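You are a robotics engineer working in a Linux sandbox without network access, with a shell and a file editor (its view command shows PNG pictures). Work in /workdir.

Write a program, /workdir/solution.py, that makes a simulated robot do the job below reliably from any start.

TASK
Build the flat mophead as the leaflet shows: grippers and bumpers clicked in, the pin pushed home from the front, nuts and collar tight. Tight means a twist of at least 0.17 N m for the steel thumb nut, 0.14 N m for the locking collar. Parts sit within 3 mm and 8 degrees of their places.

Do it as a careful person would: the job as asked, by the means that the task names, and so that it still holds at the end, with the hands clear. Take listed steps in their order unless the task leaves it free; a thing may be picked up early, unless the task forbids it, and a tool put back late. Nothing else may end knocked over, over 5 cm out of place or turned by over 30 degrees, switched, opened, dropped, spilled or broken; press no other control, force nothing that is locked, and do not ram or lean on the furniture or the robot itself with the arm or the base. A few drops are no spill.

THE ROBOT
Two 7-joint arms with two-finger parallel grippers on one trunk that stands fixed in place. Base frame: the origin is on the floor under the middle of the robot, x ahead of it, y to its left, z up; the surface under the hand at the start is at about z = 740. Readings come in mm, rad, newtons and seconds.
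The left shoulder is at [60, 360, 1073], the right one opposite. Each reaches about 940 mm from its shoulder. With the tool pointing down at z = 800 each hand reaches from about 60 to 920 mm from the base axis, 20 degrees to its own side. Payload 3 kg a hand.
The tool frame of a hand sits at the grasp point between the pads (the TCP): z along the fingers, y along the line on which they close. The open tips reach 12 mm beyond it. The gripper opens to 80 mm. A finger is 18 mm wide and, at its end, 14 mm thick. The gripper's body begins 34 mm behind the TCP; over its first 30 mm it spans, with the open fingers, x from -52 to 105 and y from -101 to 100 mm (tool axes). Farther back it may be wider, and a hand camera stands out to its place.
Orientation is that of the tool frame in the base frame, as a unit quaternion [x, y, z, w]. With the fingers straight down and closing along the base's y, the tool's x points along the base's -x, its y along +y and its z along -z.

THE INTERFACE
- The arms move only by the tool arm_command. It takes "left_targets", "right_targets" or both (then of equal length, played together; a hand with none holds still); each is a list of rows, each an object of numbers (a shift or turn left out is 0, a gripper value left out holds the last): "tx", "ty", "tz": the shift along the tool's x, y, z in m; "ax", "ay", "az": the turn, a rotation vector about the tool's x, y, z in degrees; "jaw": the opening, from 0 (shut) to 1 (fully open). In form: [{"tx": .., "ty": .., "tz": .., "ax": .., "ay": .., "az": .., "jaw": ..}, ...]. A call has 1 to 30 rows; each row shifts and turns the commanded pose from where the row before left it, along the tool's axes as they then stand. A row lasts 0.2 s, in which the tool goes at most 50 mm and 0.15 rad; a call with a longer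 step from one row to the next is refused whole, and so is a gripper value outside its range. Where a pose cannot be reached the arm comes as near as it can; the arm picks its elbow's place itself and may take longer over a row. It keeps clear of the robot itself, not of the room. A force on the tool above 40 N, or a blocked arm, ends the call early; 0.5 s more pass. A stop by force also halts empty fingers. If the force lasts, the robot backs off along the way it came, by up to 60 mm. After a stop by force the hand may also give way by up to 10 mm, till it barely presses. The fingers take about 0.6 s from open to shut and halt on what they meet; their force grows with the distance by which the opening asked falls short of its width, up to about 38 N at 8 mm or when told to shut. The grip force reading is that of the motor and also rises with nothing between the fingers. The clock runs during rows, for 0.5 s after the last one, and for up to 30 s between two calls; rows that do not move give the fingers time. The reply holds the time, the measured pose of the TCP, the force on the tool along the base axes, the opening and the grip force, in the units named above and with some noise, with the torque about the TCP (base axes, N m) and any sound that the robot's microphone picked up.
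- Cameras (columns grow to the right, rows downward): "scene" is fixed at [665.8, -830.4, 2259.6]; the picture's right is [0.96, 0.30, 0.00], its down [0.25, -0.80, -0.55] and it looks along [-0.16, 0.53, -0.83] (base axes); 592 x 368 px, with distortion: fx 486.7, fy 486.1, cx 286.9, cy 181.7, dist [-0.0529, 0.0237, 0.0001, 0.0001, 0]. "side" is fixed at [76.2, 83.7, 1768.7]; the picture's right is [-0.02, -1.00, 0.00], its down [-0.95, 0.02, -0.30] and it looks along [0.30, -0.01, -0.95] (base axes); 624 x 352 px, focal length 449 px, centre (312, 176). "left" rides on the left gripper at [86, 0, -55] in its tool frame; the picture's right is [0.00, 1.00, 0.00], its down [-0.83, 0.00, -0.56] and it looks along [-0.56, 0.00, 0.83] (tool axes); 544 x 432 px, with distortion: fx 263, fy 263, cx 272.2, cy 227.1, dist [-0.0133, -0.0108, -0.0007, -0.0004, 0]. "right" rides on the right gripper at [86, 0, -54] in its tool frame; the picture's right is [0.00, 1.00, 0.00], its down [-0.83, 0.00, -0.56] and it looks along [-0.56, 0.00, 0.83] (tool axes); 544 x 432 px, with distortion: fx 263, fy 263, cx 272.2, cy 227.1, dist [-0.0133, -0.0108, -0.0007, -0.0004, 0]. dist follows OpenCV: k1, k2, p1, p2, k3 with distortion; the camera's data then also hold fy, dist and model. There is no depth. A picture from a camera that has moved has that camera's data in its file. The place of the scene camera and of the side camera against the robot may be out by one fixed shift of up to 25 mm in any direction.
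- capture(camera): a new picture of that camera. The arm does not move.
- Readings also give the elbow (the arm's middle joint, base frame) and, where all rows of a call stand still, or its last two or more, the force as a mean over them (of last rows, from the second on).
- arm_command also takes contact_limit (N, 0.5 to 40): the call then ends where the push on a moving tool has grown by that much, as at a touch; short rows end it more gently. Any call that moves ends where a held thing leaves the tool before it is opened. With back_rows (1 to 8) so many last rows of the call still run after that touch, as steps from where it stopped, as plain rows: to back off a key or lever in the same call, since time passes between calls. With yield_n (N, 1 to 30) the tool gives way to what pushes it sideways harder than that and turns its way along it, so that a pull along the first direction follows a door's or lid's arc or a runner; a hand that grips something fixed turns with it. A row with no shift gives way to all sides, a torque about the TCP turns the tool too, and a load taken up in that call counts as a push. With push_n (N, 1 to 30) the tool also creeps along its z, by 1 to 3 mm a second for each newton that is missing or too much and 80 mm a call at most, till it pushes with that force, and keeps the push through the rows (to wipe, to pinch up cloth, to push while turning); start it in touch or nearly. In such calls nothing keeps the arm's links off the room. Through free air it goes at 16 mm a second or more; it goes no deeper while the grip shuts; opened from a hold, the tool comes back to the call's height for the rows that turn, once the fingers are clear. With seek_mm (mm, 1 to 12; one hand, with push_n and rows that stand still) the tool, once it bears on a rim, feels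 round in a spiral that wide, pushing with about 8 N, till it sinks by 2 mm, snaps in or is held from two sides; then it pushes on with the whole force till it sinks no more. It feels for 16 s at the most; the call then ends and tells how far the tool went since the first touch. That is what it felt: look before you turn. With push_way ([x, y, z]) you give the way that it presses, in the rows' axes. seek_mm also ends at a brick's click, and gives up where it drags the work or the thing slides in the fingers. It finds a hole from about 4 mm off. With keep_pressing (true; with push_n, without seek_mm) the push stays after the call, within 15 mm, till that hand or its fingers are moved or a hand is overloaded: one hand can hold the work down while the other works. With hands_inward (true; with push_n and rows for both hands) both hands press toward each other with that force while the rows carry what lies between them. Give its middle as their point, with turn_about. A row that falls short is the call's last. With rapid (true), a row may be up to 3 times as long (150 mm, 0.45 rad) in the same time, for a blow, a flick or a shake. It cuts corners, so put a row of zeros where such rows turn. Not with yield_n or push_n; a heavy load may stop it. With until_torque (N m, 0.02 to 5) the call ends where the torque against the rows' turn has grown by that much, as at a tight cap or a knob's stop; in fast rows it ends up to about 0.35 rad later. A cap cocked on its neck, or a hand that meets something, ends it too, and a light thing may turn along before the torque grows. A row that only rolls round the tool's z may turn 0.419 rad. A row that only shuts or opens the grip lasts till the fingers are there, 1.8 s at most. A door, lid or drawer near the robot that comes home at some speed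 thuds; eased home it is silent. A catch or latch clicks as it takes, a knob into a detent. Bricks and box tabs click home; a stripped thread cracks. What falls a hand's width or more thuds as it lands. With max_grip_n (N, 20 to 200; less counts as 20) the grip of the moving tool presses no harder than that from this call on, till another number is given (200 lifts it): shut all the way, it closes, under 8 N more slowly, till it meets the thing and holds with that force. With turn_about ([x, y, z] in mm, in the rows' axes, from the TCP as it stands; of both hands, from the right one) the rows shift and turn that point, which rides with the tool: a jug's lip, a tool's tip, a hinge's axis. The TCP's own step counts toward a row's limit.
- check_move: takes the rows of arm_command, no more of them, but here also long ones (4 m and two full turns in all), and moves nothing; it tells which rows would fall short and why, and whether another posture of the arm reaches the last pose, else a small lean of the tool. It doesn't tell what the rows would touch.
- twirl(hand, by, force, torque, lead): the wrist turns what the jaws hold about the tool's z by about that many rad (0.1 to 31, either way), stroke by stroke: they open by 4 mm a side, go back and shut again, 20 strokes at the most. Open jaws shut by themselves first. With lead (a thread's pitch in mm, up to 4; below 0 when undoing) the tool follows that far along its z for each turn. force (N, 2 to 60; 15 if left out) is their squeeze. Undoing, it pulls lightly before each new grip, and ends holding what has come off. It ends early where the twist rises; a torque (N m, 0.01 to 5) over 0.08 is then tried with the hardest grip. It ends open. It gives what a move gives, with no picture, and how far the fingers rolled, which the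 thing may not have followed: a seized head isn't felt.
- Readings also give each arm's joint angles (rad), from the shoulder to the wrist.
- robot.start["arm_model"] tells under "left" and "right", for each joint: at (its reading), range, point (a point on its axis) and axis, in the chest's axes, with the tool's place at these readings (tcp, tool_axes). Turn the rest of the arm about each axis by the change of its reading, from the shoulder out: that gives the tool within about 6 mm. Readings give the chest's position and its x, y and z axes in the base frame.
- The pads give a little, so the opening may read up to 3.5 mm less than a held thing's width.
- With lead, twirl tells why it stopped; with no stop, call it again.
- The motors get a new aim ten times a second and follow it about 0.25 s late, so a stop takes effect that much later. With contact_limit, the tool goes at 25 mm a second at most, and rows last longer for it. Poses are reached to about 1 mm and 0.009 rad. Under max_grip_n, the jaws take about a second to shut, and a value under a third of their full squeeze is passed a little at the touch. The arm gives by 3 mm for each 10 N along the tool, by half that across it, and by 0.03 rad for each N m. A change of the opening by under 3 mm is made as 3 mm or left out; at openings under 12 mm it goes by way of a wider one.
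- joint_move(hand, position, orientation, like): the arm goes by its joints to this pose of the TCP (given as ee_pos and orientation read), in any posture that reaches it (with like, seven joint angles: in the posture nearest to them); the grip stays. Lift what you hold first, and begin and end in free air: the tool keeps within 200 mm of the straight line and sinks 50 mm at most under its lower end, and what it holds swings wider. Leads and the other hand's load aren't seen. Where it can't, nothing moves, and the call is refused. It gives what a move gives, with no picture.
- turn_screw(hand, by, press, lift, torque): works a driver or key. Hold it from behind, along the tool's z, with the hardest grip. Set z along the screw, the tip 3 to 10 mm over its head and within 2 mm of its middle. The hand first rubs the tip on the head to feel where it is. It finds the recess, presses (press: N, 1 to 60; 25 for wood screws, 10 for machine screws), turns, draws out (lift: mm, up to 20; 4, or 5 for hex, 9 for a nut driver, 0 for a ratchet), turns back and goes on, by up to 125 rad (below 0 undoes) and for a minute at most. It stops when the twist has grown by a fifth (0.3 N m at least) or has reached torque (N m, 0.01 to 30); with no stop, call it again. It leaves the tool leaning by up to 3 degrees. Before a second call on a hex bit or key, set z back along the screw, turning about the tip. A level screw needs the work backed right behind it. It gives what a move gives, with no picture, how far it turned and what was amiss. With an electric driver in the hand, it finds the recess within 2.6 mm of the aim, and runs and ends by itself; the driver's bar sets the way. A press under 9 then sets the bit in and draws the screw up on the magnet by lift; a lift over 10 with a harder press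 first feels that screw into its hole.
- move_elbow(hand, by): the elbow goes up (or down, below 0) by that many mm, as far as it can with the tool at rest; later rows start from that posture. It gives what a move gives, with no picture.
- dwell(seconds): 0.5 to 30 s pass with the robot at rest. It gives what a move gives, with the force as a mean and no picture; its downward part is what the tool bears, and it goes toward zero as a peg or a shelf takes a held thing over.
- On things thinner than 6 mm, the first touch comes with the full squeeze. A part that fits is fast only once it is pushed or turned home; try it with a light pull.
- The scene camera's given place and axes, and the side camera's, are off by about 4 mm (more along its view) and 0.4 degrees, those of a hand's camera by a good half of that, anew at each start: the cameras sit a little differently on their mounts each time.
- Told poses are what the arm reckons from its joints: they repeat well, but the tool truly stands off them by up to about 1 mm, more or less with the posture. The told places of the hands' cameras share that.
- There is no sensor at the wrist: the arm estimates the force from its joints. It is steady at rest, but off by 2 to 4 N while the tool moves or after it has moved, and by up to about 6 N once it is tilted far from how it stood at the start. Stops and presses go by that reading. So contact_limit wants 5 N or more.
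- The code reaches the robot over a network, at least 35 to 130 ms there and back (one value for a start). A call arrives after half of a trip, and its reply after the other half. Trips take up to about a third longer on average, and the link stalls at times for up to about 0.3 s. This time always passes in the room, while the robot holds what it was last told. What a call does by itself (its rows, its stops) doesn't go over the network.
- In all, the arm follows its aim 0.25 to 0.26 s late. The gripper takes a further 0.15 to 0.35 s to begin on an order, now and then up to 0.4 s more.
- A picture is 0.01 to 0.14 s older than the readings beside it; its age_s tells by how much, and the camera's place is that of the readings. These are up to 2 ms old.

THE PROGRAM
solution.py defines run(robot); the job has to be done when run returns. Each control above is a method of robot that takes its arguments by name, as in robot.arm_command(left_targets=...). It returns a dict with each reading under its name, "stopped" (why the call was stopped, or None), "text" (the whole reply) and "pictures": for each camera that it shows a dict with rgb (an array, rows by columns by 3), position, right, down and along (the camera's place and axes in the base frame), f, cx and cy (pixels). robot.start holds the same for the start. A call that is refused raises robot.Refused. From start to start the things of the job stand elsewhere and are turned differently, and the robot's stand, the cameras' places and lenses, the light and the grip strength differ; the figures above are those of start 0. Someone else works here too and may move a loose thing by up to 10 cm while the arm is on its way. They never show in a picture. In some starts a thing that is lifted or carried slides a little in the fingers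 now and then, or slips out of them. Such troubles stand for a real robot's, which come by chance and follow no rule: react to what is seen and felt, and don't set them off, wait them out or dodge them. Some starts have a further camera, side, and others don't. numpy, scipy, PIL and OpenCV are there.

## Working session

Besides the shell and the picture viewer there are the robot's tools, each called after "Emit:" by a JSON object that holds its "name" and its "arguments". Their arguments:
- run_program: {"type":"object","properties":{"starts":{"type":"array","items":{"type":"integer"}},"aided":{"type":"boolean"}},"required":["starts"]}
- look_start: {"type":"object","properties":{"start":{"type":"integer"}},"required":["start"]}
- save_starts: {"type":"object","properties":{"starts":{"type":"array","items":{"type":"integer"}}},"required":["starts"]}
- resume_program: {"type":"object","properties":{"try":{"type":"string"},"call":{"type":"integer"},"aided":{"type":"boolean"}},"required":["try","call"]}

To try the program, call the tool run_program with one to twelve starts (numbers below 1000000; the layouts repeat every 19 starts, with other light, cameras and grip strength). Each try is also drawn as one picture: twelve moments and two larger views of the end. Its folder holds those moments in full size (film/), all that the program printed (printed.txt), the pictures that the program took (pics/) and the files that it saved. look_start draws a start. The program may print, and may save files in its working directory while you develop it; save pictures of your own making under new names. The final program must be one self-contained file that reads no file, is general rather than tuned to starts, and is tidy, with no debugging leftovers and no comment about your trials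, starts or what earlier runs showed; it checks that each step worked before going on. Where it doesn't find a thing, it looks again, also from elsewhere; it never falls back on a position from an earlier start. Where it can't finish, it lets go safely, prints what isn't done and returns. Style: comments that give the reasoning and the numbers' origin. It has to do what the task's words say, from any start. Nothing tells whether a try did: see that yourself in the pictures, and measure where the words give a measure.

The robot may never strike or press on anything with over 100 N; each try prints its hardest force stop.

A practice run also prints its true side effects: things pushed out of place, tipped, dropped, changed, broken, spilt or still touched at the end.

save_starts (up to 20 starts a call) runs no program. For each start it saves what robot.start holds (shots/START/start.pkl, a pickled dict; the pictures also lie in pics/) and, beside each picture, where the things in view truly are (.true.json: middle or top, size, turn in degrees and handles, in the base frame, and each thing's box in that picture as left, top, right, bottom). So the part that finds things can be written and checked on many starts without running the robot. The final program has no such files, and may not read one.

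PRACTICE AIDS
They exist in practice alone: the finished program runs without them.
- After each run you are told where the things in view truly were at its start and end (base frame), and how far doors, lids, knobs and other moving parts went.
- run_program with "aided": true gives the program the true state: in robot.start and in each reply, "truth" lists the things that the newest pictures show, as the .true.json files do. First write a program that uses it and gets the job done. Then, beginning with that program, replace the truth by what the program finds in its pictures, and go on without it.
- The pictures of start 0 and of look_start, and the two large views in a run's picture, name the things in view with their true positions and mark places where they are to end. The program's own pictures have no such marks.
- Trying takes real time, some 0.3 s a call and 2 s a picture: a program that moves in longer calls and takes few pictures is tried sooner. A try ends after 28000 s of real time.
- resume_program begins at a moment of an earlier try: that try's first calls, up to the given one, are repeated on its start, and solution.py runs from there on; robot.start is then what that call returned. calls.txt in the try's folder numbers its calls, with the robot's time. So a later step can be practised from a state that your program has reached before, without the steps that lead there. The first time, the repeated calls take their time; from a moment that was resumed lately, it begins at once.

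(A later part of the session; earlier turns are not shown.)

```bash
cd /workdir && cat src/a_geo.py src/b_vis.py
```

```text
"""Builds the flat mophead in the leaflet's order, with two arms and their hand cameras.

The hands first look over the whole table and find the frame, the leaflet and each part by its
colour and outline. For each part a planner then picks the hand, the grip and a clear way. The part
is measured again from near by and in the jaws, and goes into its seat by feel. Every step is
checked, by a click, a torque, a depth or a look. After a trouble the hands lay down what they
hold, look round anew, and go on with what remains to be done.
"""

import copy
import functools
import itertools
from collections import Counter, namedtuple

import cv2
import numpy as np
from scipy.spatial.transform import Rotation


# ---------------------------------------------------------------------------------------------
# Geometry. Lengths are in mm and angles in degrees, unless a name says otherwise.
# ---------------------------------------------------------------------------------------------

def rot(axis, degrees):
    return cv2.Rodrigues(np.eye(3)['xyz'.index(axis)] * np.radians(degrees))[0]


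def turn_of(matrix):
    """The rotation vector of a matrix, in degrees."""
    return np.degrees(Rotation.from_matrix(matrix).as_rotvec())


def wrap(angle, period=360.0):
    return (angle + period / 2) % period - period / 2


def norm(vector):
    return float(np.linalg.norm(vector))


class Pose:
    """A rigid placement: outer = R @ inner + p."""

    def __init__(self, p=(0, 0, 0), R=None):
        self.p = np.array(p, float)
        self.R = np.eye(3) if R is None else np.array(R, float)

    def __matmul__(self, other):
        return Pose(self.R @ other.p + self.p, self.R @ other.R)

    def __call__(self, points):
        return np.asarray(points, float) @ self.R.T + self.p

    @property
    def inv(self):
        return Pose(-self.R.T @ self.p, self.R.T)

    @property
    def yaw(self):
        """Taken from the y axis, which stays level when a tool tilts forward."""
        return float(np.degrees(np.arctan2(-self.R[0, 1], self.R[1, 1])))

    def moved(self, shift):
        return Pose(self.p + shift, self.R)

    def raised(self, by):
        return self.moved((0, 0, by))

    def at_height(self, z):
        return Pose((*self.p[:2], z), self.R)

    def nudged(self, by):
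        """Shifted by by[:3] and turned by by[3:], both in its own axes."""
        return self @ Pose(by[:3], cv2.Rodrigues(np.radians(by[3:6]))[0])

    def to(self, other):
        """The nudge that takes this pose to the other."""
        step = self.inv @ other
        return np.r_[step.p, turn_of(step.R)]


def level(x, y, z, yaw=0.0):
    return Pose((x, y, z), rot('z', yaw))


def downward(p, yaw=0.0, tilt=0.0):
    """A tool pose with the fingers down, tilted away from the camera's side by tilt."""
    return Pose(p, rot('z', yaw) @ rot('y', 180 - tilt))


def spaced(lo, hi, step):
    count = max(1, int(round((hi - lo) / step)))
    return lo + (np.arange(count) + 0.5) * (hi - lo) / count


class Box:
    """A box along a part's axes. The tone names its colour; drawn tells if its edges are matched."""

    def __init__(self, x, y, z, tone='grey', drawn=True):
        self.lo, self.hi = np.sort(np.array([x, y, z], float), axis=1).T
        self.tone, self.drawn = tone, drawn

    def enter(self, eye, rays, grow=0.0):
        """How far along each ray the solid begins (inf for a miss)."""
        rays = np.where(np.abs(rays) < 1e-9, 1e-9, rays)
        a, b = (self.lo - grow - eye) / rays, (self.hi + grow - eye) / rays
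        near, far = np.minimum(a, b).max(1), np.maximum(a, b).min(1)
        return np.where((near < far) & (far > 0), near, np.inf)

    def distance(self, points):
        out = np.maximum(self.lo - points, points - self.hi)
        return np.linalg.norm(np.maximum(out, 0), axis=1) + np.minimum(out.max(1), 0)

    @property
    def corners(self):
        return mesh(*zip(self.lo, self.hi))

    def outline(self, eye, step):
        """Points along the edges, and the edges' directions there."""
        points, tangents = [], []
        for k in range(3):
            i, j = (k + 1) % 3, (k + 2) % 3
            along = spaced(self.lo[k], self.hi[k], step)
            for a, b in itertools.product((self.lo, self.hi), repeat=2):
                edge = np.empty((len(along), 3))
                edge[:, i], edge[:, j], edge[:, k] = a[i], b[j], along
                points.append(edge)
                tangents.append(np.tile(np.eye(3)[k], (len(along), 1)))
        return np.vstack(points), np.vstack(tangents)


class Round:
    """A cylinder along one of a part's axes; with a bore it is a tube."""

    def __init__(self, axis, at, radius, span, tone='grey', drawn=True, bore=0.0):
        self.k = 'xyz'.index(axis)
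        self.across = [i for i in range(3) if i != self.k]
        self.at, self.radius, self.span = np.array(at, float), radius, np.sort(span)
        self.tone, self.drawn, self.bore = tone, drawn, bore

    def _within(self, eye, rays, radius):
        e, d = eye[self.across] - self.at, rays[:, self.across]
        a, b = (d * d).sum(1) + 1e-12, d @ e
        root = np.sqrt(np.maximum(b * b - a * (e @ e - radius * radius), 0))
        return (-b - root) / a, (-b + root) / a

    def enter(self, eye, rays, grow=0.0):
        d = np.where(np.abs(rays[:, self.k]) < 1e-9, 1e-9, rays[:, self.k])
        a, b = (self.span[0] - grow - eye[self.k]) / d, (self.span[1] + grow - eye[self.k]) / d
        near, far = self._within(eye, rays, self.radius + grow)
        near, far = np.maximum(near, np.minimum(a, b)), np.minimum(far, np.maximum(a, b))
        if self.bore:
            first, last = self._within(eye, rays, self.bore - grow)
            near = np.where((first < near) & (near < last), last, near)
        return np.where((near < far) & (far > 0), near, np.inf)

    def _lift(self, across, along):
        points = np.empty((len(across), 3))
        points[:, self.across], points[:, self.k] = across, along
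        return points

    def rims(self, step):
        points, tangents = [], []
        for radius in filter(None, (self.radius, self.bore)):
            angle = spaced(0, 2 * np.pi, min(step / radius, 0.5))
            ring = np.c_[np.cos(angle), np.sin(angle)]
            for end in self.span:
                points.append(self._lift(self.at + radius * ring, end))
                tangents.append(self._lift(ring[:, ::-1] * [-1, 1], 0))
        return points, tangents

    def outline(self, eye, step):
        """The rims, and the two lines along which the eye's rays graze the side."""
        points, tangents = self.rims(step)
        e = eye[self.across] - self.at
        half = np.arccos(min(1.0, self.radius / (np.hypot(*e) + 1e-9)))
        along = spaced(*self.span, step)
        for angle in np.arctan2(e[1], e[0]) + np.array([-half, half]):
            graze = self.at + self.radius * np.array([np.cos(angle), np.sin(angle)])
            points.append(self._lift(np.tile(graze, (len(along), 1)), along))
            tangents.append(self._lift(np.zeros((len(along), 2)), 1))
        return np.vstack(points), np.vstack(tangents)


class Hole(Round):
    """A narrow bore, of which only the mouths are seen."""

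    def __init__(self, axis, at, radius, span):
        super().__init__(axis, at, radius, span, 'hole')

    def enter(self, eye, rays, grow=0.0):
        return np.full(len(rays), np.inf)

    def outline(self, eye, step):
        return tuple(map(np.vstack, self.rims(step / 2)))


class Placed:
    """A solid of one part, as it sits on another."""

    def __init__(self, solid, pose, drawn):
        self.solid, self.pose, self.back = solid, pose, pose.inv
        self.tone, self.drawn = solid.tone, solid.drawn and drawn

    def enter(self, eye, rays, grow=0.0):
        return self.solid.enter(self.back(eye), rays @ self.pose.R, grow)

    def outline(self, eye, step):
        points, tangents = self.solid.outline(self.back(eye), step)
        return self.pose(points), tangents @ self.pose.R.T


def first_hit(solids, eye, rays, grow=0.0):
    """How far along each ray the nearest solid lies, and which one that is."""
    depth = np.array([solid.enter(eye, rays, grow) for solid in solids])
    return depth.min(0), depth.argmin(0)


def mesh(*axes):
    return np.stack(np.meshgrid(*axes, indexing='ij'), -1).reshape(-1, len(axes))


def skin(shape, pose, step):
    """Points on a shape's edges and on the faces that show from above, with their tones."""
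    eye = pose.inv(pose.p + (0, 1, 1e5))
    edges = [pose(solid.outline(eye, step)[0]) for solid in shape]
    which = np.concatenate([np.full(len(edge), k) for k, edge in enumerate(edges)])
    edges = np.vstack(edges)
    rays = pose.inv(mesh(*(spaced(lo, hi, step) for lo, hi in zip(edges.min(0)[:2], edges.max(0))), pose.p[2:])) - eye
    depth, hit = first_hit(shape, eye, rays)
    met = np.isfinite(depth)
    tones = np.array([solid.tone for solid in shape])[np.r_[which, hit[met]]]
    return np.vstack([edges, pose(eye + rays[met] * depth[met, None])]), tones


# ---------------------------------------------------------------------------------------------
# The parts, as measured in close pictures. Each has its origin under its middle, as it stands
# on the table. The frame's x runs along it, and its y points to the back.
# ---------------------------------------------------------------------------------------------

TABLE = 740.0               # as the task gives it; every descent is guarded by force
SIDES = (1, -1)
ROUND = ('gripper', 'nut', 'collar')
CORNERS = tuple(itertools.product(SIDES, SIDES))
PLATE = 10.0                # the frame's thickness
BLOCK_TOP = 24.0            # the top of the blocks that carry the studs
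STUD_X, STUD_TOP = 64.0, 51.0
RING_X, RING_Y, RING_TOP = 124.0, 24.0, 14.0
PEG_X, PEG_Y, PEG_TOP = 176.0, 26.0, 17.0
CLAMP_HOLE = 12.5           # from the clamp's middle
CHEEK, FORK_TOP, FORK_FLOOR, FORK_HOLE = 14.4, 44.8, 18.5, 34.0
PIN_HEAD, PIN_SHAFT = 17.3, 32.2    # the pin's origin is on its axis, under the head; x to the tip

SHAPES = {
    'frame': [Box((-190, 190), (-45, 45), (0, PLATE), drawn=False)]
    + [Box((s * 42.15, s * 77.85), (-9.85, 9.85), (PLATE, BLOCK_TOP - 0.1), 'black') for s in SIDES]
    + [Round('z', (s * STUD_X, 0), 3, (BLOCK_TOP - 0.1, STUD_TOP), drawn=False) for s in SIDES]
    + [Round('z', (s * RING_X, t * RING_Y), 14.4, (PLATE, RING_TOP), 'black', bore=10.65) for s, t in CORNERS]
    + [Box((s * 22.6, s * 37.85), (t * 5.6, t * 9.9), (PLATE, BLOCK_TOP - 0.1), 'black') for s, t in CORNERS]
    + [Round('z', (s * PEG_X, t * PEG_Y), 4, (PLATE, PEG_TOP), drawn=False) for s, t in CORNERS],
    'gripper': [Round('z', (0, 0), 14.3, (5.5, 14.2), 'blue'), Round('z', (0, 0), 10, (0, 5.5), 'blue', drawn=False)],
    'bumper': [Box((-13.85, 13.85), (-46.8, 46.8), (0.4, 14.9), 'yellow')],
    'fork': [Box((-21.65, 21.65), (-14.2, 14.2), (0.3, 17), 'green'), Round('x', (0, 8.9), 4.8, (-37.1, 37.1), 'green')]
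    + [Box((-13.8, 13.8), (s * 7.5, s * CHEEK), (17, FORK_TOP - 0.2), 'green') for s in SIDES]
    + [Hole('y', (0, FORK_HOLE), 4.5, (s * 7.5, s * CHEEK)) for s in SIDES],
    'clamp': [Box((-26.3, 26.3), (-14.35, 14.35), (0, 16.8)), Hole('z', (CLAMP_HOLE, 0), 3.75, (6, 16.8))],
    'nut': [Round('z', (0, 0), 12, (4, 13.9)), Hole('z', (0, 0), 3.25, (4, 13.9))],
    'socket': [Box((-11.8, 11.8), (-6.85, 6.85), (0, 33.3), 'black'), Hole('y', (0, 15.4), 4.35, (-6.85, 6.85)),
               Round('z', (0, 0), 15.7, (33.3, 77.8), 'black'), Round('z', (0, 0), 13.9, (77.8, 95), 'black')],
    'pin': [Round('x', (0, 0), 7.2, (-PIN_HEAD, 0), 'red'), Round('x', (0, 0), 3.95, (0, PIN_SHAFT - 0.5))],
    'collar': [Round('z', (0, 0), 19.65, (0.2, 21.7), 'red', bore=15.2)],
    # An A3 board that leans back by 27 degrees on a prop; its origin is under the middle of its foot.
    'leaflet': [Placed(Box((-210, 210), (0, 4), (0, 297)), Pose(R=rot('x', -27)), False),
                Box((-210, 210), (10, 193), (0, 5), drawn=False)],
}


# height: of the TCP over the part's base (the pin's axis); it keeps the tips 2 to 3 mm off what lies below.
# entry: how deep the part goes in. push: in N; a click takes up to 22. seats: its places in the frame's axes.
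# holds: the hand's yaw and place on the part, and the width that the jaws then read; the best comes first.
# The order of the parts is the leaflet's.
Part = namedtuple('Part', 'name height entry push seats holds')
PARTS = {
    'gripper': Part('cloth gripper', 18, 4, 26, [level(s * RING_X, t * RING_Y, PLATE) for s, t in CORNERS], [(0, 0, 0, 27.5)]),
    'bumper': Part('bumper', 15, 7, 26, [level(s * PEG_X, 0, PLATE) for s in SIDES],
                   [(90, 0, y, 27.4) for y in (0, 16, -16, 36, -36)]),
    'fork': Part('fork', 39, 14, 8, [level(0, 0, PLATE)], [(0, 0, 0, 28.7), (90, 0, 11, 27.5), (90, 0, -11, 27.5)]),
    'clamp': Part('clamp', 15, 33.5, 8, [level(s * (STUD_X - CLAMP_HOLE), 0, 17.5, 90 - 90 * s) for s in SIDES],
                  [(yaw, x, 0, 28.5) for x in (0, 14, -14) for yaw in (0, 180)] + [(yaw, 0, 0, 52.4) for yaw in (90, 270)]),
    'nut': Part('thumb nut', 15.5, 10.5, 8, [level(s * STUD_X, 0, 34.5) for s in SIDES], [(0, 0, 0, 23.8)]),
    'socket': Part('socket', 72, 26.5, 8, [level(0, 0, PLATE + FORK_FLOOR)], [(yaw, 0, 0, 31.7) for yaw in range(0, 180, 30)]),
    'pin': Part('pin', 6.7, PIN_SHAFT, 13, [level(0, -CHEEK, PLATE + FORK_HOLE, 90)], [(180, 0, 0, 13.5), (0, 0, 0, 13.5)]),
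    'collar': Part('collar', 19, 9.5, 8, [level(0, 0, 106)], [(0, 0, 0, 38.9)]),
}
FORK_SEAT, SOCKET_SEAT, PIN_SEAT = (PARTS[kind].seats[0] for kind in ('fork', 'socket', 'pin'))
CLICKED = {'gripper': 14.2, 'bumper': 14.9}     # the parts that click in, and their heights

# length: how far the part is screwed down. height: of the TCP over its final base, such that the pads
# have it all the way. tight: the task's least twist in N m.
Thread = namedtuple('Thread', 'pitch length height tight')
THREADS = {'nut': Thread(1.0, 6.0, 17, 0.17), 'collar': Thread(3.0, 8.5, 20, 0.14)}


def fingers(width):
    """The fingers at an opening, in tool axes: the pad with its holder, and the stem above."""
    return [Box(x, (s * (width / 2 + lo), s * (width / 2 + hi)), z)
            for s in SIDES for x, lo, hi, z in (((-9, 9), 0, 14.5, (-6, 10.5)), ((-10.5, 10.5), 9, 21, (-18, -4)),
                                                ((-10.5, 10.5), 12, 27, (-40, -18)))]


def hand(width):
    """Fingers, body, the box at its back and the camera with its strut, as they show in the pictures."""
    return fingers(width) + [Box((-21, 21), (-101, 101), (-50, -34)), Box((-32, 32), (-103, 103), (-110, -44)),
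                             Box((-52, -31), (-18, 18), (-82, -36)), Box((72, 106), (-46, 46), (-88, -44)),
                             Box((30, 75), (-20, 20), (-100, -66))]


HAND_CORNERS = np.vstack([box.corners for box in hand(80)])
TIPS = 12.4     # how far the shut tips reach beyond the TCP


# ---------------------------------------------------------------------------------------------
# Seeing: a shape's edges are laid over a picture and moved until they lie on its edges.
# ---------------------------------------------------------------------------------------------

TONES = ('table', 'grey', 'black', 'blue', 'green', 'yellow', 'red', 'other')
HIDDEN = -1


class View:
    """One picture with its camera. fix is the camera's true pose in the axes of the told one,
    and tint the table's colour in this camera."""

    def __init__(self, picture, fix=None, tint=None):
        self.rgb = np.asarray(picture['rgb'])
        axes = np.array([picture['right'], picture['down'], picture['along']]).T
        self.told = Pose(picture['position'], Rotation.from_matrix(axes).as_matrix())
        self.camera = self.told if fix is None else self.told @ fix
        self.focal = np.array([picture['f'], picture.get('fy', picture['f'])], float)
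        self.centre = np.array([picture['cx'], picture['cy']], float)
        self.dist = np.array(picture.get('dist', np.zeros(5)), float)
        self.size = np.array(self.rgb.shape[1::-1])
        self.tint = tint
        self.tool = None
        self.hand = []
        self._maps = {}

    def project(self, points):
        local = self.camera.inv(points)
        x, y = np.moveaxis(local[..., :2] / np.maximum(local[..., 2:], 1e-3), -1, 0)
        k1, k2, p1, p2, k3 = self.dist
        r2 = np.minimum(x * x + y * y, 2.5)     # the lens model folds back outside the picture
        gain = 1 + r2 * (k1 + r2 * (k2 + r2 * k3))
        bent = [x * gain + 2 * p1 * x * y + p2 * (r2 + 2 * x * x), y * gain + 2 * p2 * x * y + p1 * (r2 + 2 * y * y)]
        return np.stack(bent, -1) * self.focal + self.centre

    def rays(self, pixels):
        flat = (np.asarray(pixels, float).reshape(-1, 1, 2) - self.centre) / self.focal
        flat = cv2.undistortPoints(flat, np.eye(3), self.dist).reshape(-1, 2)
        return np.c_[flat, np.ones(len(flat))] @ self.camera.R.T

    def shows(self, points, others=(), margin=1.0):
        """Which points lie in the picture, hidden neither by the fingers nor by the other things."""
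        pixels = self.project(points)
        seen = ((pixels > 4) & (pixels < self.size - 5)).all(-1)
        for solids, pose, grow in self.hand + [(solids, pose, margin) for solids, pose in others]:
            if seen.any():
                eye = pose.inv(self.camera.p)
                seen[seen] = first_hit(solids, eye, pose.inv(points[seen]) - eye, grow)[0] > 1
        return seen

    def map(self, name):
        """Lab colours; or blueness, greenness and brightness as logarithms; or each pixel's index in
        TONES; or a measure that rises into things of one tone whatever the light."""
        if name not in self._maps:
            if name == 'lab':
                lab = cv2.cvtColor(self.rgb.astype(np.float32) / 255, cv2.COLOR_RGB2Lab)
                self._maps[name] = cv2.GaussianBlur(lab, (0, 0), 0.6)
            elif name == 'log':
                r, g, b = cv2.split(np.log(cv2.GaussianBlur(self.rgb.astype(np.float32), (0, 0), 1.0) + 4))
                self._maps[name] = np.stack([b - r, g - r, (r + g + b) / 3], -1)
            elif name == 'tones':
                # The beige top varies by 0.03 in blueness, and metal is bluer by 0.1 to 0.3.
                # Shadows darken the top by 0.5, and black plastic is darker by 1 or more.
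                blue, green, light = np.moveaxis(self.map('log') - self.tint, -1, 0)
                tests = {'blue': (blue > 0.6) & (green < 0.6 * blue), 'green': (green > 0.2) & (green > 0.6 * blue),
                         'yellow': (blue < -0.6) & (green > 0.35 * blue), 'red': green < -0.35, 'black': light < -0.9,
                         'grey': blue > 0.085, 'table': blue > -0.15}
                self._maps[name] = np.select(list(tests.values()), [TONES.index(t) for t in tests], TONES.index('other'))
            else:
                r, g, b = cv2.split(cv2.GaussianBlur(self.rgb.astype(np.float32), (0, 0), 0.7))
                total = r + g + b + 20
                self._maps.update(black=-0.35 * np.log(total), blue=(b - r) / total, yellow=(g - b) / total,
                                  green=1.3 * (g - r) / total, red=(r - g) / total)
        return self._maps[name]

    def sample(self, name, pixels):
        at = np.asarray(pixels, np.float32)
        return cv2.remap(self.map(name), at[..., 0], at[..., 1], cv2.INTER_LINEAR, borderMode=cv2.BORDER_REPLICATE)


class Edges:
    """Points on edges of a shape, with their normals in a view. side is +1 where the tone lies
    along the normal, -1 where it lies against it and 0 where the contrast may go either way."""

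    def __init__(self, view, points, normals, tones, side):
        self.view, self.points, self.normals, self.tones, self.side = view, points, normals, tones, side

    @classmethod
    def of(cls, view, shape, pose, others=(), spacing=3.5):
        """The edges that the view should show, about spacing pixels apart."""
        eye = pose.inv(view.camera.p)
        drawn = [solid for solid in shape if solid.drawn]
        outlines = [solid.outline(eye, spacing * norm(eye) / view.focal[0]) for solid in drawn]
        points, tangents = (np.vstack(column) for column in zip(*outlines))
        tones = np.concatenate([[solid.tone] * len(line[0]) for solid, line in zip(drawn, outlines)])
        pixels = view.project(pose(points))
        along = view.project(pose(points + tangents * 0.5)) - pixels
        length = np.linalg.norm(along, axis=1)
        keep = view.shows(pose(points), others) & (first_hit(shape, eye, points - eye, -0.06)[0] > 1)
        keep &= length > 0.1 * view.focal[0] / np.linalg.norm(points - eye, axis=1)     # not seen end-on
        points, tones, pixels = points[keep], tones[keep], pixels[keep]
        normals = (along[keep] / length[keep, None])[:, ::-1] * [1, -1]
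        side = np.zeros(len(points))
        names = np.array([solid.tone for solid in shape])
        for sign in SIDES if len(points) else ():
            depth, which = first_hit(shape, eye, view.rays(pixels + sign * 0.7 * normals) @ pose.R)
            side += sign * (np.isfinite(depth) & (names[which] == tones))
        # Of coloured solids only the silhouette is sure to show; bare metal shows its creases too.
        either = np.isin(tones, ('grey', 'hole'))
        side[either] = 0
        keep = either | (side != 0)
        return cls(view, points[keep], normals[keep], tones[keep], side[keep])

    def strength(self, pose, offsets):
        """How much the picture looks like this edge, at offsets (half a pixel apart) along each normal."""
        wider = np.r_[offsets[0] - np.arange(4, 0, -1) / 2, offsets, offsets[-1] + np.arange(1, 5) / 2]
        grid = self.view.project(pose(self.points))[:, None] + wider[None, :, None] * self.normals[:, None]
        lab = self.view.sample('lab', grid)
        strength = np.linalg.norm(lab[:, 5:-3] - lab[:, 3:-5], axis=2)
        for tone in set(self.tones[self.side != 0]):
            rows = (self.tones == tone) & (self.side != 0)
            tint = self.view.sample(tone, grid[rows])
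            strength[rows] *= np.clip((tint[:, 8:] - tint[:, :-8]) * self.side[rows, None] / 0.08, 0, 1)
        return strength

    def match(self, pose, reach):
        """Finds the picture's edge within reach pixels of each point; a strong, near one wins."""
        offsets = np.arange(-reach, reach + 0.1, 0.5)
        strength = self.strength(pose, offsets)
        peaks = np.zeros_like(strength)
        inner = strength[:, 1:-1]
        peaks[:, 1:-1] = np.where((inner >= strength[:, :-2]) & (inner > strength[:, 2:]), inner, 0)
        best = (np.sqrt(peaks) * np.exp(-0.75 * (offsets / reach) ** 2)).argmax(1).clip(1, len(offsets) - 2)
        rows = np.arange(len(best))
        a, b, c = (strength[rows, best + k] for k in (-1, 0, 1))
        offset = offsets[best] + np.clip(0.25 * (a - c) / np.minimum(a - 2 * b + c, -1e-6), -0.25, 0.25)
        self.found = self.view.project(pose(self.points)) + offset[:, None] * self.normals
        self.weight = np.clip((peaks[rows, best] - 0.8) / 2.5, 0, 1)    # grain makes steps of under 1

    def misses(self, pose):
        return ((self.view.project(pose(self.points)) - self.found) * self.normals).sum(1)


class Fit:
    """A pose found in pictures. count edge points should show, and share of them were met within a pixel."""

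    def __init__(self, pose, share=0.0, edges=()):
        self.pose, self.share, self.edges = pose, share, edges
        self.count = sum(len(e.points) for e in edges)


def best_fit(fits):
    return max(fits, key=lambda fit: fit.share)


def fit_edges(edges_at, pose, slack, reaches=(6, 4, 2.5, 2)):
    """Robust least squares on the pose. slack is how far it may be off, in its own six freedoms."""
    slack = np.array(slack, float) + 1e-4
    start, nudge = pose, np.zeros(6)
    for reach in reaches:
        edges = [e for e in edges_at(pose) if len(e.points)]
        if sum(len(e.points) for e in edges) < 8:
            return Fit(pose)
        for e in edges:
            e.match(pose, reach)

        def misses(by):
            return np.concatenate([e.misses(start.nudged(by)) for e in edges])

        base = misses(nudge)
        slope = np.stack([(misses(nudge + 0.01 * axis) - base) / 0.01 for axis in np.eye(6)], 1)
        trust = np.concatenate([e.weight for e in edges])
        step = np.zeros(6)
        for _ in range(8):
            # Neighbouring points err alike, so each counts as if it were good to 0.8 pixel only.
            weight = trust / (1 + ((base + slope @ step) / (reach / 4)) ** 2) ** 1.5 / 0.8 ** 2
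            normal = slope.T @ (slope * weight[:, None]) + np.diag(slack ** -2)
            step = -np.linalg.solve(normal, slope.T @ (weight * base) + nudge / slack ** 2)
        nudge = nudge + step
        pose = start.nudged(nudge)
    met = np.minimum(2 * trust, 1) * (np.abs(base + slope @ step) < 1)
    return Fit(pose, float(met.mean()), edges)


def fit_shape(views, shape, pose, slack, others=(), reaches=(6, 4, 2.5, 2)):
    return fit_edges(lambda at: [Edges.of(view, shape, at, others) for view in views], pose, slack, reaches)


def fit_widely(views, shape, pose, slack, others=()):
    """Highlights on bare metal can trap a fit, so a poor one is tried again from guesses round it."""
    best = best_fit(fit_shape(views, shape, pose, slack, others, reaches) for reaches in ((8, 5, 3, 2), (2.5, 2)))
    steps = [sign * step for step in np.diag(slack) if step.max() >= 2 for sign in SIDES]
    for step in steps * 2:
        if best.share < 0.75:
            fit = fit_shape(views, shape, best.pose.nudged(step), slack, others, (5, 3, 2, 2))
            best = fit if fit.share > best.share + 0.05 else best
    return best


def camera_fix(view, width):
    """The camera's true place on its mount, from the two black pads, whose place in the tool is known.

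    The told turn of the camera is good to 0.25 degrees, which matters little so near by.
    """
    points, inward = [], []
    for s in SIDES:
        y, z = s * (width / 2 + np.linspace(2, 7.5, 8)), np.linspace(-3, 8, 14)
        points += [np.c_[0 * y + 8.5, y, 0 * y + 10.15], np.c_[0 * y - 8.5, y, 0 * y - 5.15],
                   np.c_[0 * z + 8.5, 0 * z + s * (width / 2 + 9.5), z]]
        inward += [[0, 0, -1]] * 8 + [[0, 0, 1]] * 8 + [[0, -s, 0]] * 14
    points, inward = np.vstack(points), np.array(inward, float)
    tangents = np.cross(inward, [1, 0, 0])

    def edges_at(pose):
        pixels = view.project(pose(points))
        normals = (view.project(pose(points + tangents)) - pixels)[:, ::-1] * [1, -1]
        normals /= np.linalg.norm(normals, axis=1)[:, None]
        side = np.sign(((view.project(pose(points + inward)) - pixels) * normals).sum(1))
        return [Edges(view, points, normals, np.array(['black'] * len(points)), side)]

    slack = (6, 6, 6, 0, 0, 0.3)
    guesses = [view.tool.moved(view.camera.R @ shift) for shift in mesh((-2.5, 2.5), (-2.5, 2.5), (-4, 4))]
    best = best_fit(fit_edges(edges_at, guess, slack, (10, 6, 3, 2)) for guess in guesses)
    best = fit_edges(edges_at, best.pose, slack, (2, 2))
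    return view.told.inv @ view.tool @ best.pose.inv @ view.camera, best.share
```

```bash
cd /workdir && cat src/c_find.py src/d_arm.py
```

```text
# ---------------------------------------------------------------------------------------------
# Finding: blobs of a part's tone tell where to try its shape, and its edges tell if it is there.
# ---------------------------------------------------------------------------------------------

CELL = 2.5
XS, YS = np.arange(200, 1020, CELL), np.arange(-640, 680, CELL)     # all that the arms can reach


class Search:
    """The tones of some views, in which what is already accounted for is marked as hidden."""

    def __init__(self, views):
        self.views, self.known = views, []
        self.rays = [view.rays(mesh(*(np.arange(0, n, 2) for n in view.size))) for view in views]
        self.tones = [view.map('tones').astype(np.int8) for view in views]
        for k, view in enumerate(views):
            # Beyond 62 degrees from plumb, the least height throws a thing far out of place.
            flat = -self.rays[k][:, 2] < 0.47 * np.linalg.norm(self.rays[k], axis=1)
            self.tones[k][self._spread(k, flat) | self.silhouette(k, *view.hand[0][:2], 3)] = HIDDEN
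            self.tones[k][[0, -1]] = self.tones[k][:, [0, -1]] = HIDDEN

    def _spread(self, k, marks):
        width, height = self.views[k].size
        return marks.reshape((width + 1) // 2, -1).T.repeat(2, 0).repeat(2, 1)[:height, :width]

    def silhouette(self, k, shape, pose, grow):
        camera, rays = self.views[k].camera.p, self.rays[k]
        eye = pose.inv(camera)
        points = np.vstack([solid.outline(eye, 20)[0] for solid in shape])
        middle, radius = pose(points.mean(0)) - camera, np.linalg.norm(points - points.mean(0), axis=1).max() + grow + 10
        near = np.linalg.norm(np.cross(rays, middle), axis=1) < radius * np.linalg.norm(rays, axis=1)
        near[near] = np.isfinite(first_hit(shape, eye, rays[near] @ pose.R, grow)[0])
        return self._spread(k, near)

    def explain(self, shape, pose, grow=3.0, only=TONES):
        self.known.append((shape, pose))
        for k, tones in enumerate(self.tones):
            tones[self.silhouette(k, shape, pose, grow) & np.isin(tones, [TONES.index(t) for t in only])] = HIDDEN

    def at(self, k, pixels):
        column, row = np.moveaxis(np.clip(pixels + 0.5, 0, self.views[k].size - 1).astype(int), -1, 0)
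        return self.tones[k][row, column]

    def plan(self, tones, height):
        """For each cell of a level grid: the share of the views that show one of the tones there."""
        points = mesh(XS, YS, [TABLE + height])
        seen = np.array([self.at(k, view.project(points)) for k, view in enumerate(self.views)])
        hits = np.isin(seen, [TONES.index(t) for t in tones]).sum(0)
        return (hits / np.maximum((seen != HIDDEN).sum(0), 1)).reshape(len(XS), -1).astype(np.float32)

    def table_edges(self):
        """The x of the table's front edge, the y of its right and left edge, and how much darker
        it is beyond these two. The edges are the strongest long steps of brightness."""
        points, light = mesh(XS, YS, [TABLE]), []
        for k, view in enumerate(self.views):
            pixels = view.project(points).reshape(len(XS), -1, 2)
            light.append(np.ma.array(view.sample('log', pixels)[..., 2], mask=self.at(k, pixels) == HIDDEN))
        light = np.ma.stack(light)
        middle = light[:, (XS > 480) & (XS < 780)]
        ahead = np.ma.median(abs(light[:, 4:] - light[:, :-4]), 0)[:, np.abs(YS) < 350].filled(0)
        aside = np.ma.median(abs(middle[..., 4:] - middle[..., :-4]), 0).filled(0)
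        front = XS[2:-2][(np.percentile(ahead, 25, axis=1) * (XS[2:-2] < 600)).argmax()]
        edges = {s: YS[2:-2][(np.percentile(aside, 25, axis=0) * (s * YS[2:-2] > 250)).argmax()] for s in SIDES}

        def brightness(y):
            return np.ma.median(middle[..., np.abs(YS - y) < 15])

        return front, edges, {s: brightness(y - s * 30) - brightness(y + s * 45) for s, y in edges.items()}

    def blobs(self, tones, within, least):
        """The cells of each patch of the tones that has least mm2 or more, the largest first."""
        mask = cv2.morphologyEx(((self.plan(tones, 10) > 0.45) & within).astype(np.uint8), cv2.MORPH_OPEN, np.ones((2, 2)))
        count, names = cv2.connectedComponents(mask)
        blobs = [np.argwhere(names == n) * CELL + (XS[0], YS[0]) for n in range(1, count)]
        return sorted((blob for blob in blobs if len(blob) * CELL ** 2 >= least), key=len, reverse=True)

    def slide(self, points, tones, reach, step):
        """The level shift that lays most of the points on their tones, and the share that it does."""
        shifts = mesh(*[np.arange(-reach, reach + 0.1, step)] * 2, [0])
        middle, hits, seen = points.mean(0), 0, 0
        for k, view in enumerate(self.views):
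            pixels = view.project(points)
            if (self.at(k, pixels) != HIDDEN).any():
                under = self.at(k, pixels + (view.project(middle + shifts) - view.project(middle))[:, None])
                # A hidden point speaks neither for a place nor against it.
                hits, seen = hits + ((under == tones) + 0.3 * (under == HIDDEN)).sum(1), seen + len(points)
        score = hits / max(seen, 1) - 1e-4 * np.linalg.norm(shifts, axis=1)
        return shifts[score.argmax()], score.max()

    def likeness(self, shape, pose):
        """How the shape's silhouette and the patch of its tones overlap, from 0 to 1."""
        own = [TONES.index(solid.tone) for solid in shape if solid.tone in TONES]
        both = either = 0
        for k, tones in enumerate(self.tones):
            inside = self.silhouette(k, shape, pose, 0) & (tones != HIDDEN)
            if inside.any():
                toned = np.isin(tones, own) & self.silhouette(k, shape, pose, 6)
                both, either = both + (inside & toned).sum(), either + (inside | toned).sum()
        return both / max(either, 100)

    def near(self, spot, count=4):
        """The views that show a spot from the least distance."""
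        views = [view for view in self.views if view.shows(np.array([spot]))[0]]
        return sorted(views, key=lambda view: norm(view.camera.p - spot))[:count]

    def identify(self, kind, blob, rests):
        """The best fit of a part in one of its resting poses on a blob, with its likeness."""
        shape, spot = SHAPES[kind], (*blob.mean(0), TABLE)
        reach = np.clip(np.ptp(blob, axis=0).max() / 2, 9, 36) // 3 * 3
        guesses = []
        for rest, yaws in rests:
            points, tones = skin(shape, rest, 5)
            points, tones = points[tones != 'hole'], np.array([TONES.index(t) for t in tones[tones != 'hole']])
            thin = max(1, len(points) // 120)
            for yaw in yaws:
                place = level(*spot, yaw)
                shift, score = self.slide(place(points[::thin]), tones[::thin], reach, 3)
                guesses.append((score, place.moved(shift), rest, points, tones))
        # Tones alone can't tell a shaft from the grey plate under it, so the edges rank the guesses.
        views, best = self.near(np.add(spot, (0, 0, 10))) or self.views, max(guess[0] for guess in guesses)
        guesses = [guess for guess in guesses if guess[0] > (0.5 if kind == 'pin' else 0.8) * best]
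        guesses.sort(key=lambda guess: -guess[0] / 2
                    - fit_shape(views[:2], shape, guess[1] @ guess[2], (3, 3, 1, 0, 0, 3), (), (3,)).share)
        fits = []
        for _, place, rest, points, tones in guesses[:GUESSES[kind]]:
            pose = place.moved(self.slide(place(points), tones, 4.5, 1.5)[0]) @ rest
            fits.append(fit_shape(views, shape, pose, slack_at_rest(kind, pose, 3, 10), self.known, (5, 3, 2, 2)))
        if not fits:
            return Fit(level(*spot)), 0.0
        best = max(fits, key=lambda fit: fit.share + 0.25 * bore_shows(views, kind, fit.pose))
        if kind == 'socket' and not upright(best.pose):
            best = fit_widely(views, shape, best.pose, slack_at_rest(kind, best.pose, 4, 8), self.known)
        return best, self.likeness(shape, best.pose)

    def bar(self, taken, length, behind, yaws, closed):
        """The place of a long patch in the plan: length by behind, bare in front and at the ends,
        and bare at the back if it is closed. Its origin is in the middle of its front edge."""
        offsets = np.arange(-100, 101) * CELL
        guesses = []
        for yaw in yaws:
            u, v, _ = level(0, 0, 0, yaw).inv(mesh(offsets, offsets, [0])).T.reshape(3, len(offsets), -1)
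            along, deep = np.abs(u) < length / 2, (v > 0) & (v < behind)
            ends = (np.abs(u) < length / 2 + 20) & ~along & deep
            sides = along & ~deep & (v > -12) & (v < behind + 12 * closed)
            kernel = (along & deep) / (along & deep).sum() - 0.7 * sides / sides.sum() - 0.3 * ends / ends.sum()
            _, score, _, (j, i) = cv2.minMaxLoc(cv2.filter2D(taken, -1, kernel, borderType=cv2.BORDER_CONSTANT))
            guesses.append((score, level(XS[i], YS[j], TABLE, yaw)))
        return max(guesses, key=lambda guess: guess[0])


def rests_of(kind):
    """The ways in which a part lies, each with the turns about the vertical that tell it apart."""
    def every(step, period=360):
        return np.arange(0, period, step)

    if kind == 'pin':
        # On the table its tip dips by 6 degrees; on the pin rest, or half on it, it lies higher.
        return [(Pose((8, 0, z), rot('y', dip)), every(15)) for z, dip in ((7.2, 6), (11, 0), (8, -6), (11, 14))]
    rests = [(Pose(), {'gripper': [0], 'nut': [0], 'collar': [0], 'clamp': every(10)}.get(kind, every(10, 180)))]
    if kind == 'socket':
        rests += [(Pose((-48, 0, z), rot('y', lean) @ rot('z', roll)), every(15))
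                  for z, lean in ((15.7, 90), (8, 75)) for roll in every(45, 180)]
    return rests


# How many guesses are worth a full fit: the more ways a part can lie, the more.
GUESSES = {'gripper': 1, 'nut': 1, 'collar': 1, 'bumper': 2, 'fork': 3, 'clamp': 6, 'socket': 16, 'pin': 6}


def upright(pose):
    return pose.R[2, 2] > np.cos(np.radians(20))


def slack_at_rest(kind, pose, shift, turn):
    """How far a fit may move a part that lies on the table, in the part's own freedoms."""
    if kind == 'pin':
        return shift, shift, 1.5, 0, 4, turn
    if not upright(pose):
        return shift, shift, shift, turn, turn, 2 * turn
    return shift, shift, 1, 0, 0, turn * (kind not in ROUND)


def bore_shows(views, kind, pose):
    """Nuts and clamps are told from other grey things by a dark bore: 1 if it shows, 0 if not."""
    if kind not in ('nut', 'clamp'):
        return 1.0
    bore = SHAPES[kind][-1]
    angles = spaced(0, 2 * np.pi, 0.6)
    ring = np.c_[np.cos(angles), np.sin(angles), 0 * angles]
    darker = []
    for view in views:
        inner, outer = (view.sample('log', view.project(pose((*bore.at, bore.span[1]) + radius * ring))[None])[0, :, 2]
                        for radius in (1.0, bore.radius + 3.5))
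        darker.append(np.median(outer) - inner.mean())
    return float(np.clip(np.median(darker) / 0.4, 0, 1))


# ---------------------------------------------------------------------------------------------
# Moving
# ---------------------------------------------------------------------------------------------

class Trouble(Exception):
    """A step did not go as it should; it may be tried again."""


class Refusal(Trouble):
    """The robot would not make a move."""


class Link:
    """The robot, with its latest readings."""

    def __init__(self, robot):
        self.robot, self.readings = robot, robot.start
        self.snaps = 0      # how often a part was heard to click in

    def call(self, control, **arguments):
        try:
            reply = getattr(self.robot, control)(**arguments)
        except self.robot.Refused as refusal:
            raise Refusal(f'{control} was refused: {refusal}') from None
        if 'left_ee_pos' in reply:
            self.readings = reply
        self.snaps += any('snap' in line or 'click' in line for line in reply['text'].split('\n') if 'heard' in line)
        return reply


def as_row(step):
    return dict(zip(('tx', 'ty', 'tz', 'ax', 'ay', 'az'), map(float, np.r_[step[:3] / 1000, step[3:]])))


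STILL = {'tx': 0.0}


class Arm:
    def __init__(self, link, name):
        self.link, self.name = link, name
        self.side = 1 if name == 'left' else -1
        start = link.robot.start
        model = start['arm_model'][name]
        chest = Pose(start['chest position'], np.array(start['chest axes']).T)
        self.zero, self.limits = np.array(model['at']), np.array(model['range'])
        self.pivots, self.axes = chest(model['point']), np.array(model['axis']) @ chest.R.T
        self.tool_at_zero = chest @ Pose(model['tcp'], Rotation.from_matrix(np.array(model['tool_axes']).T).as_matrix())
        self.parked = downward((440, 370 * self.side, 1035), 0, -20)
        self.fix, self.tint, self.mounts = Pose(), None, []
        # The thing in the jaws, its pose in the tool's axes, its width and how it was first seen there.
        self.load = self.inhand = self.held_width = self.sighted = None

    def read(self, what):
        return self.link.readings[f'{self.name}_{what}']

    @property
    def pose(self):
        return Pose(self.read('ee_pos'), Rotation.from_quat(self.read('orientation')).as_matrix())

    @property
    def joints(self):
        return np.array(self.read('joint angles'), float)

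    @property
    def width(self):
        return float(self.read('grip_width'))

    @property
    def force(self):
        return np.array(self.read('ft_force'), float)

    def forward(self, joints):
        """The tool's pose at these joint angles (rad), and a point on each joint's axis, and the axes."""
        chain, pivots, axes = Pose(), [], []
        for pivot, axis, angle in zip(self.pivots, self.axes, joints - self.zero):
            pivots.append(chain(pivot))
            axes.append(chain.R @ axis)
            turn = cv2.Rodrigues(axis * angle)[0]
            chain = chain @ Pose(pivot - turn @ pivot, turn)
        return chain @ self.tool_at_zero, np.array(pivots), np.array(axes)

    def solve(self, pose, near=None, flipped=False):
        """Joint angles that reach the pose well within their ranges, or None.

        From a posture near, they are those at which a straight move ends, for which the arm takes the
        least steps of its joints. Else the third joint is held at 0. The elbow then stands straight
        over the line from shoulder to wrist, farthest from walls, table and other arm.
        flipped asks for the posture in which the forearm is rolled over.
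        """
        free, stride = list(range(7)), 0.15
        if near is None:
            out = pose.p - 200 * pose.R[:, 2] - self.pivots[0]
            bearing = np.arctan2(out[1], out[0])
            middle = self.limits[6].mean()
            roll = wrap(self.side * (np.radians(pose.yaw) - bearing) - middle, 2 * np.pi) + middle
            near = [-self.side * bearing, 0.4, 0] + ([2.2, -1.9, 0.6, -0.5] if flipped else [2.0, 0, 0.8, roll])
            free, stride = [0, 1, 3, 4, 5, 6], 0.5
        joints = np.array(near, float)
        for _ in range(20):
            tool, pivots, axes = self.forward(joints)
            error = np.r_[pose.p - tool.p, cv2.Rodrigues(pose.R @ tool.R.T)[0].ravel()]
            if norm(error[:3]) < 0.2 and norm(error[3:]) < 0.002:
                return joints if self.leeway(joints) > 0 else None
            jacobian = np.vstack([np.cross(axes, tool.p - pivots).T, axes.T])
            step = np.linalg.lstsq(jacobian[:, free], error, rcond=1e-7)[0]
            joints[free] += step * min(1.0, stride / np.abs(step).max())
        return None

    def leeway(self, joints):
        """The least room that a joint has (rad). Under 0.7 rad the elbow is all but straight."""
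        return min((joints - self.limits[:, 0]).min() - 0.04, (self.limits[:, 1] - joints).min() - 0.04, joints[3] - 0.7)

    def move(self, control, **arguments):
        reply = self.link.call(control, **arguments)
        if self.load and 'left the tool' in (reply['stopped'] or ''):
            lost, self.load = self.load, None
            raise Trouble(f'the {PARTS[lost.kind].name} has slipped from the fingers')
        return reply

    def rows(self, rows, **options):
        for first in range(0, len(rows), 30):
            reply = self.move('arm_command', **{f'{self.name}_targets': rows[first:first + 30]}, **options)
            if reply['stopped']:
                break
        return reply

    def line(self, *goals, stride=40.0, rest=0, **options):
        """Goes straight through the goals, stride mm a row at most, and then rests for some rows."""
        rows, here = [], self.pose
        for goal in goals:
            whole = here.to(goal)
            count = int(max(1, np.ceil(norm(whole[:3]) / stride), np.ceil(norm(whole[3:]) / 7)))
            way = [here.nudged(whole * k / count) for k in range(count + 1)]
            rows += [as_row(a.to(b)) for a, b in zip(way, way[1:])]
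            here = goal
        return self.rows(rows + [STILL] * rest, **options)

    def arrived(self, reply, goal):
        if reply['stopped'] or norm(self.pose.p - goal.p) > 8:
            raise Trouble(f"the {self.name} hand was held up: {reply['stopped'] or 'out of reach'}")

    def go(self, *goals, **options):
        """A move through free air. Rows count from the commanded pose, which the tool may not have had."""
        if max(np.abs(self.pose.to(goal)).max() for goal in goals) > 0.4:
            reply = self.line(*goals, **options)
            if not reply['stopped'] and norm(self.pose.p - goals[-1].p) > 3:
                reply = self.line(goals[-1], **options)
            self.arrived(reply, goals[-1])

    def feel(self, goal, limit=5, stride=1.5):
        """Goes slowly till it touches something, and tells if it did."""
        return bool(self.line(goal, stride=stride, contact_limit=limit)['stopped'])

    def withdraw(self):
        """Lifts the open fingers off a part; slowly, for a fast move strays by more than their gap."""
        self.go(self.pose.raised(50), stride=10, rest=1)

    def push(self, force, way=(0, 0, -1), **options):
        """Presses along a direction of the base frame."""
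        way = self.pose.R.T @ way
        # The push overshoots by up to as much as it is raised, so a hard one is built up in stages.
        for share in (1 / 3, 2 / 3) if force > 20 else ():
            self.rows([STILL] * 4, push_n=force * share, push_way=way.tolist())
        reply = self.rows([STILL] * 8, push_n=force, push_way=way.tolist(), **options)
        if not options and not reply['stopped']:
            # A plain push leaves the commanded pose ahead of the tool, by what the arm has given.
            self.rows([as_row(np.r_[-force * way * (0.15, 0.15, 0.3), 0, 0, 0])])

    def posture(self, pose, joints=None):
        """Goes by the joints, into the given posture or else any. Tells if the robot found a way."""
        like = {} if joints is None else {'like': joints.tolist()}
        try:
            reply = self.move('joint_move', hand=self.name, position=pose.p.tolist(),
                              orientation=Rotation.from_matrix(pose.R).as_quat().tolist(), **like)
        except Refusal:
            return False
        self.arrived(reply, pose)
        return True

    def swing(self, pose):
        """Goes by the joints from one place high over the table to another."""
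        if norm(self.pose.to(pose)) > 5 and not (self.posture(pose, self.solve(pose)) or self.posture(pose)):
            raise Trouble(f'the {self.name} arm finds no way')

    def jaw(self, width):
        if abs(width - self.width) > 1:
            self.rows([{'jaw': float(np.clip(width / 80, 0, 1))}])

    def view_of(self, picture):
        view = View(picture, self.fix, self.tint)
        # The camera's pose is told in finer steps than the tool's, so the tool is placed from it.
        self.mounts.append(view.told.inv @ self.pose)
        turn = Rotation.from_matrix([mount.R for mount in self.mounts]).mean().as_matrix()
        view.tool = view.told @ Pose(np.median([mount.p for mount in self.mounts], axis=0), turn)
        view.hand = [(fingers(self.width), view.tool, 1.5)]
        return view

    def calibrate(self, views):
        """Learns the camera's place on its mount and its colour cast from views over the table."""
        fixes = sorted((camera_fix(view, self.width) for view in views), key=lambda fix: -fix[1])[:3]
        self.fix = Pose(np.median([fix.p for fix, _ in fixes], axis=0), fixes[0][0].R)
        top = mesh(np.arange(460, 700, 8), np.arange(-380, 400, 8), [TABLE])
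        colours = [view.sample('log', view.project(top[view.shows(top)])[None])[0] for view in views]
        self.tint = np.median(np.vstack(colours), 0)
        for view in views:
            view.camera, view.tint = view.told @ self.fix, self.tint

    def look(self):
        return self.view_of(self.link.call('capture', camera=self.name)['pictures'][self.name])
```

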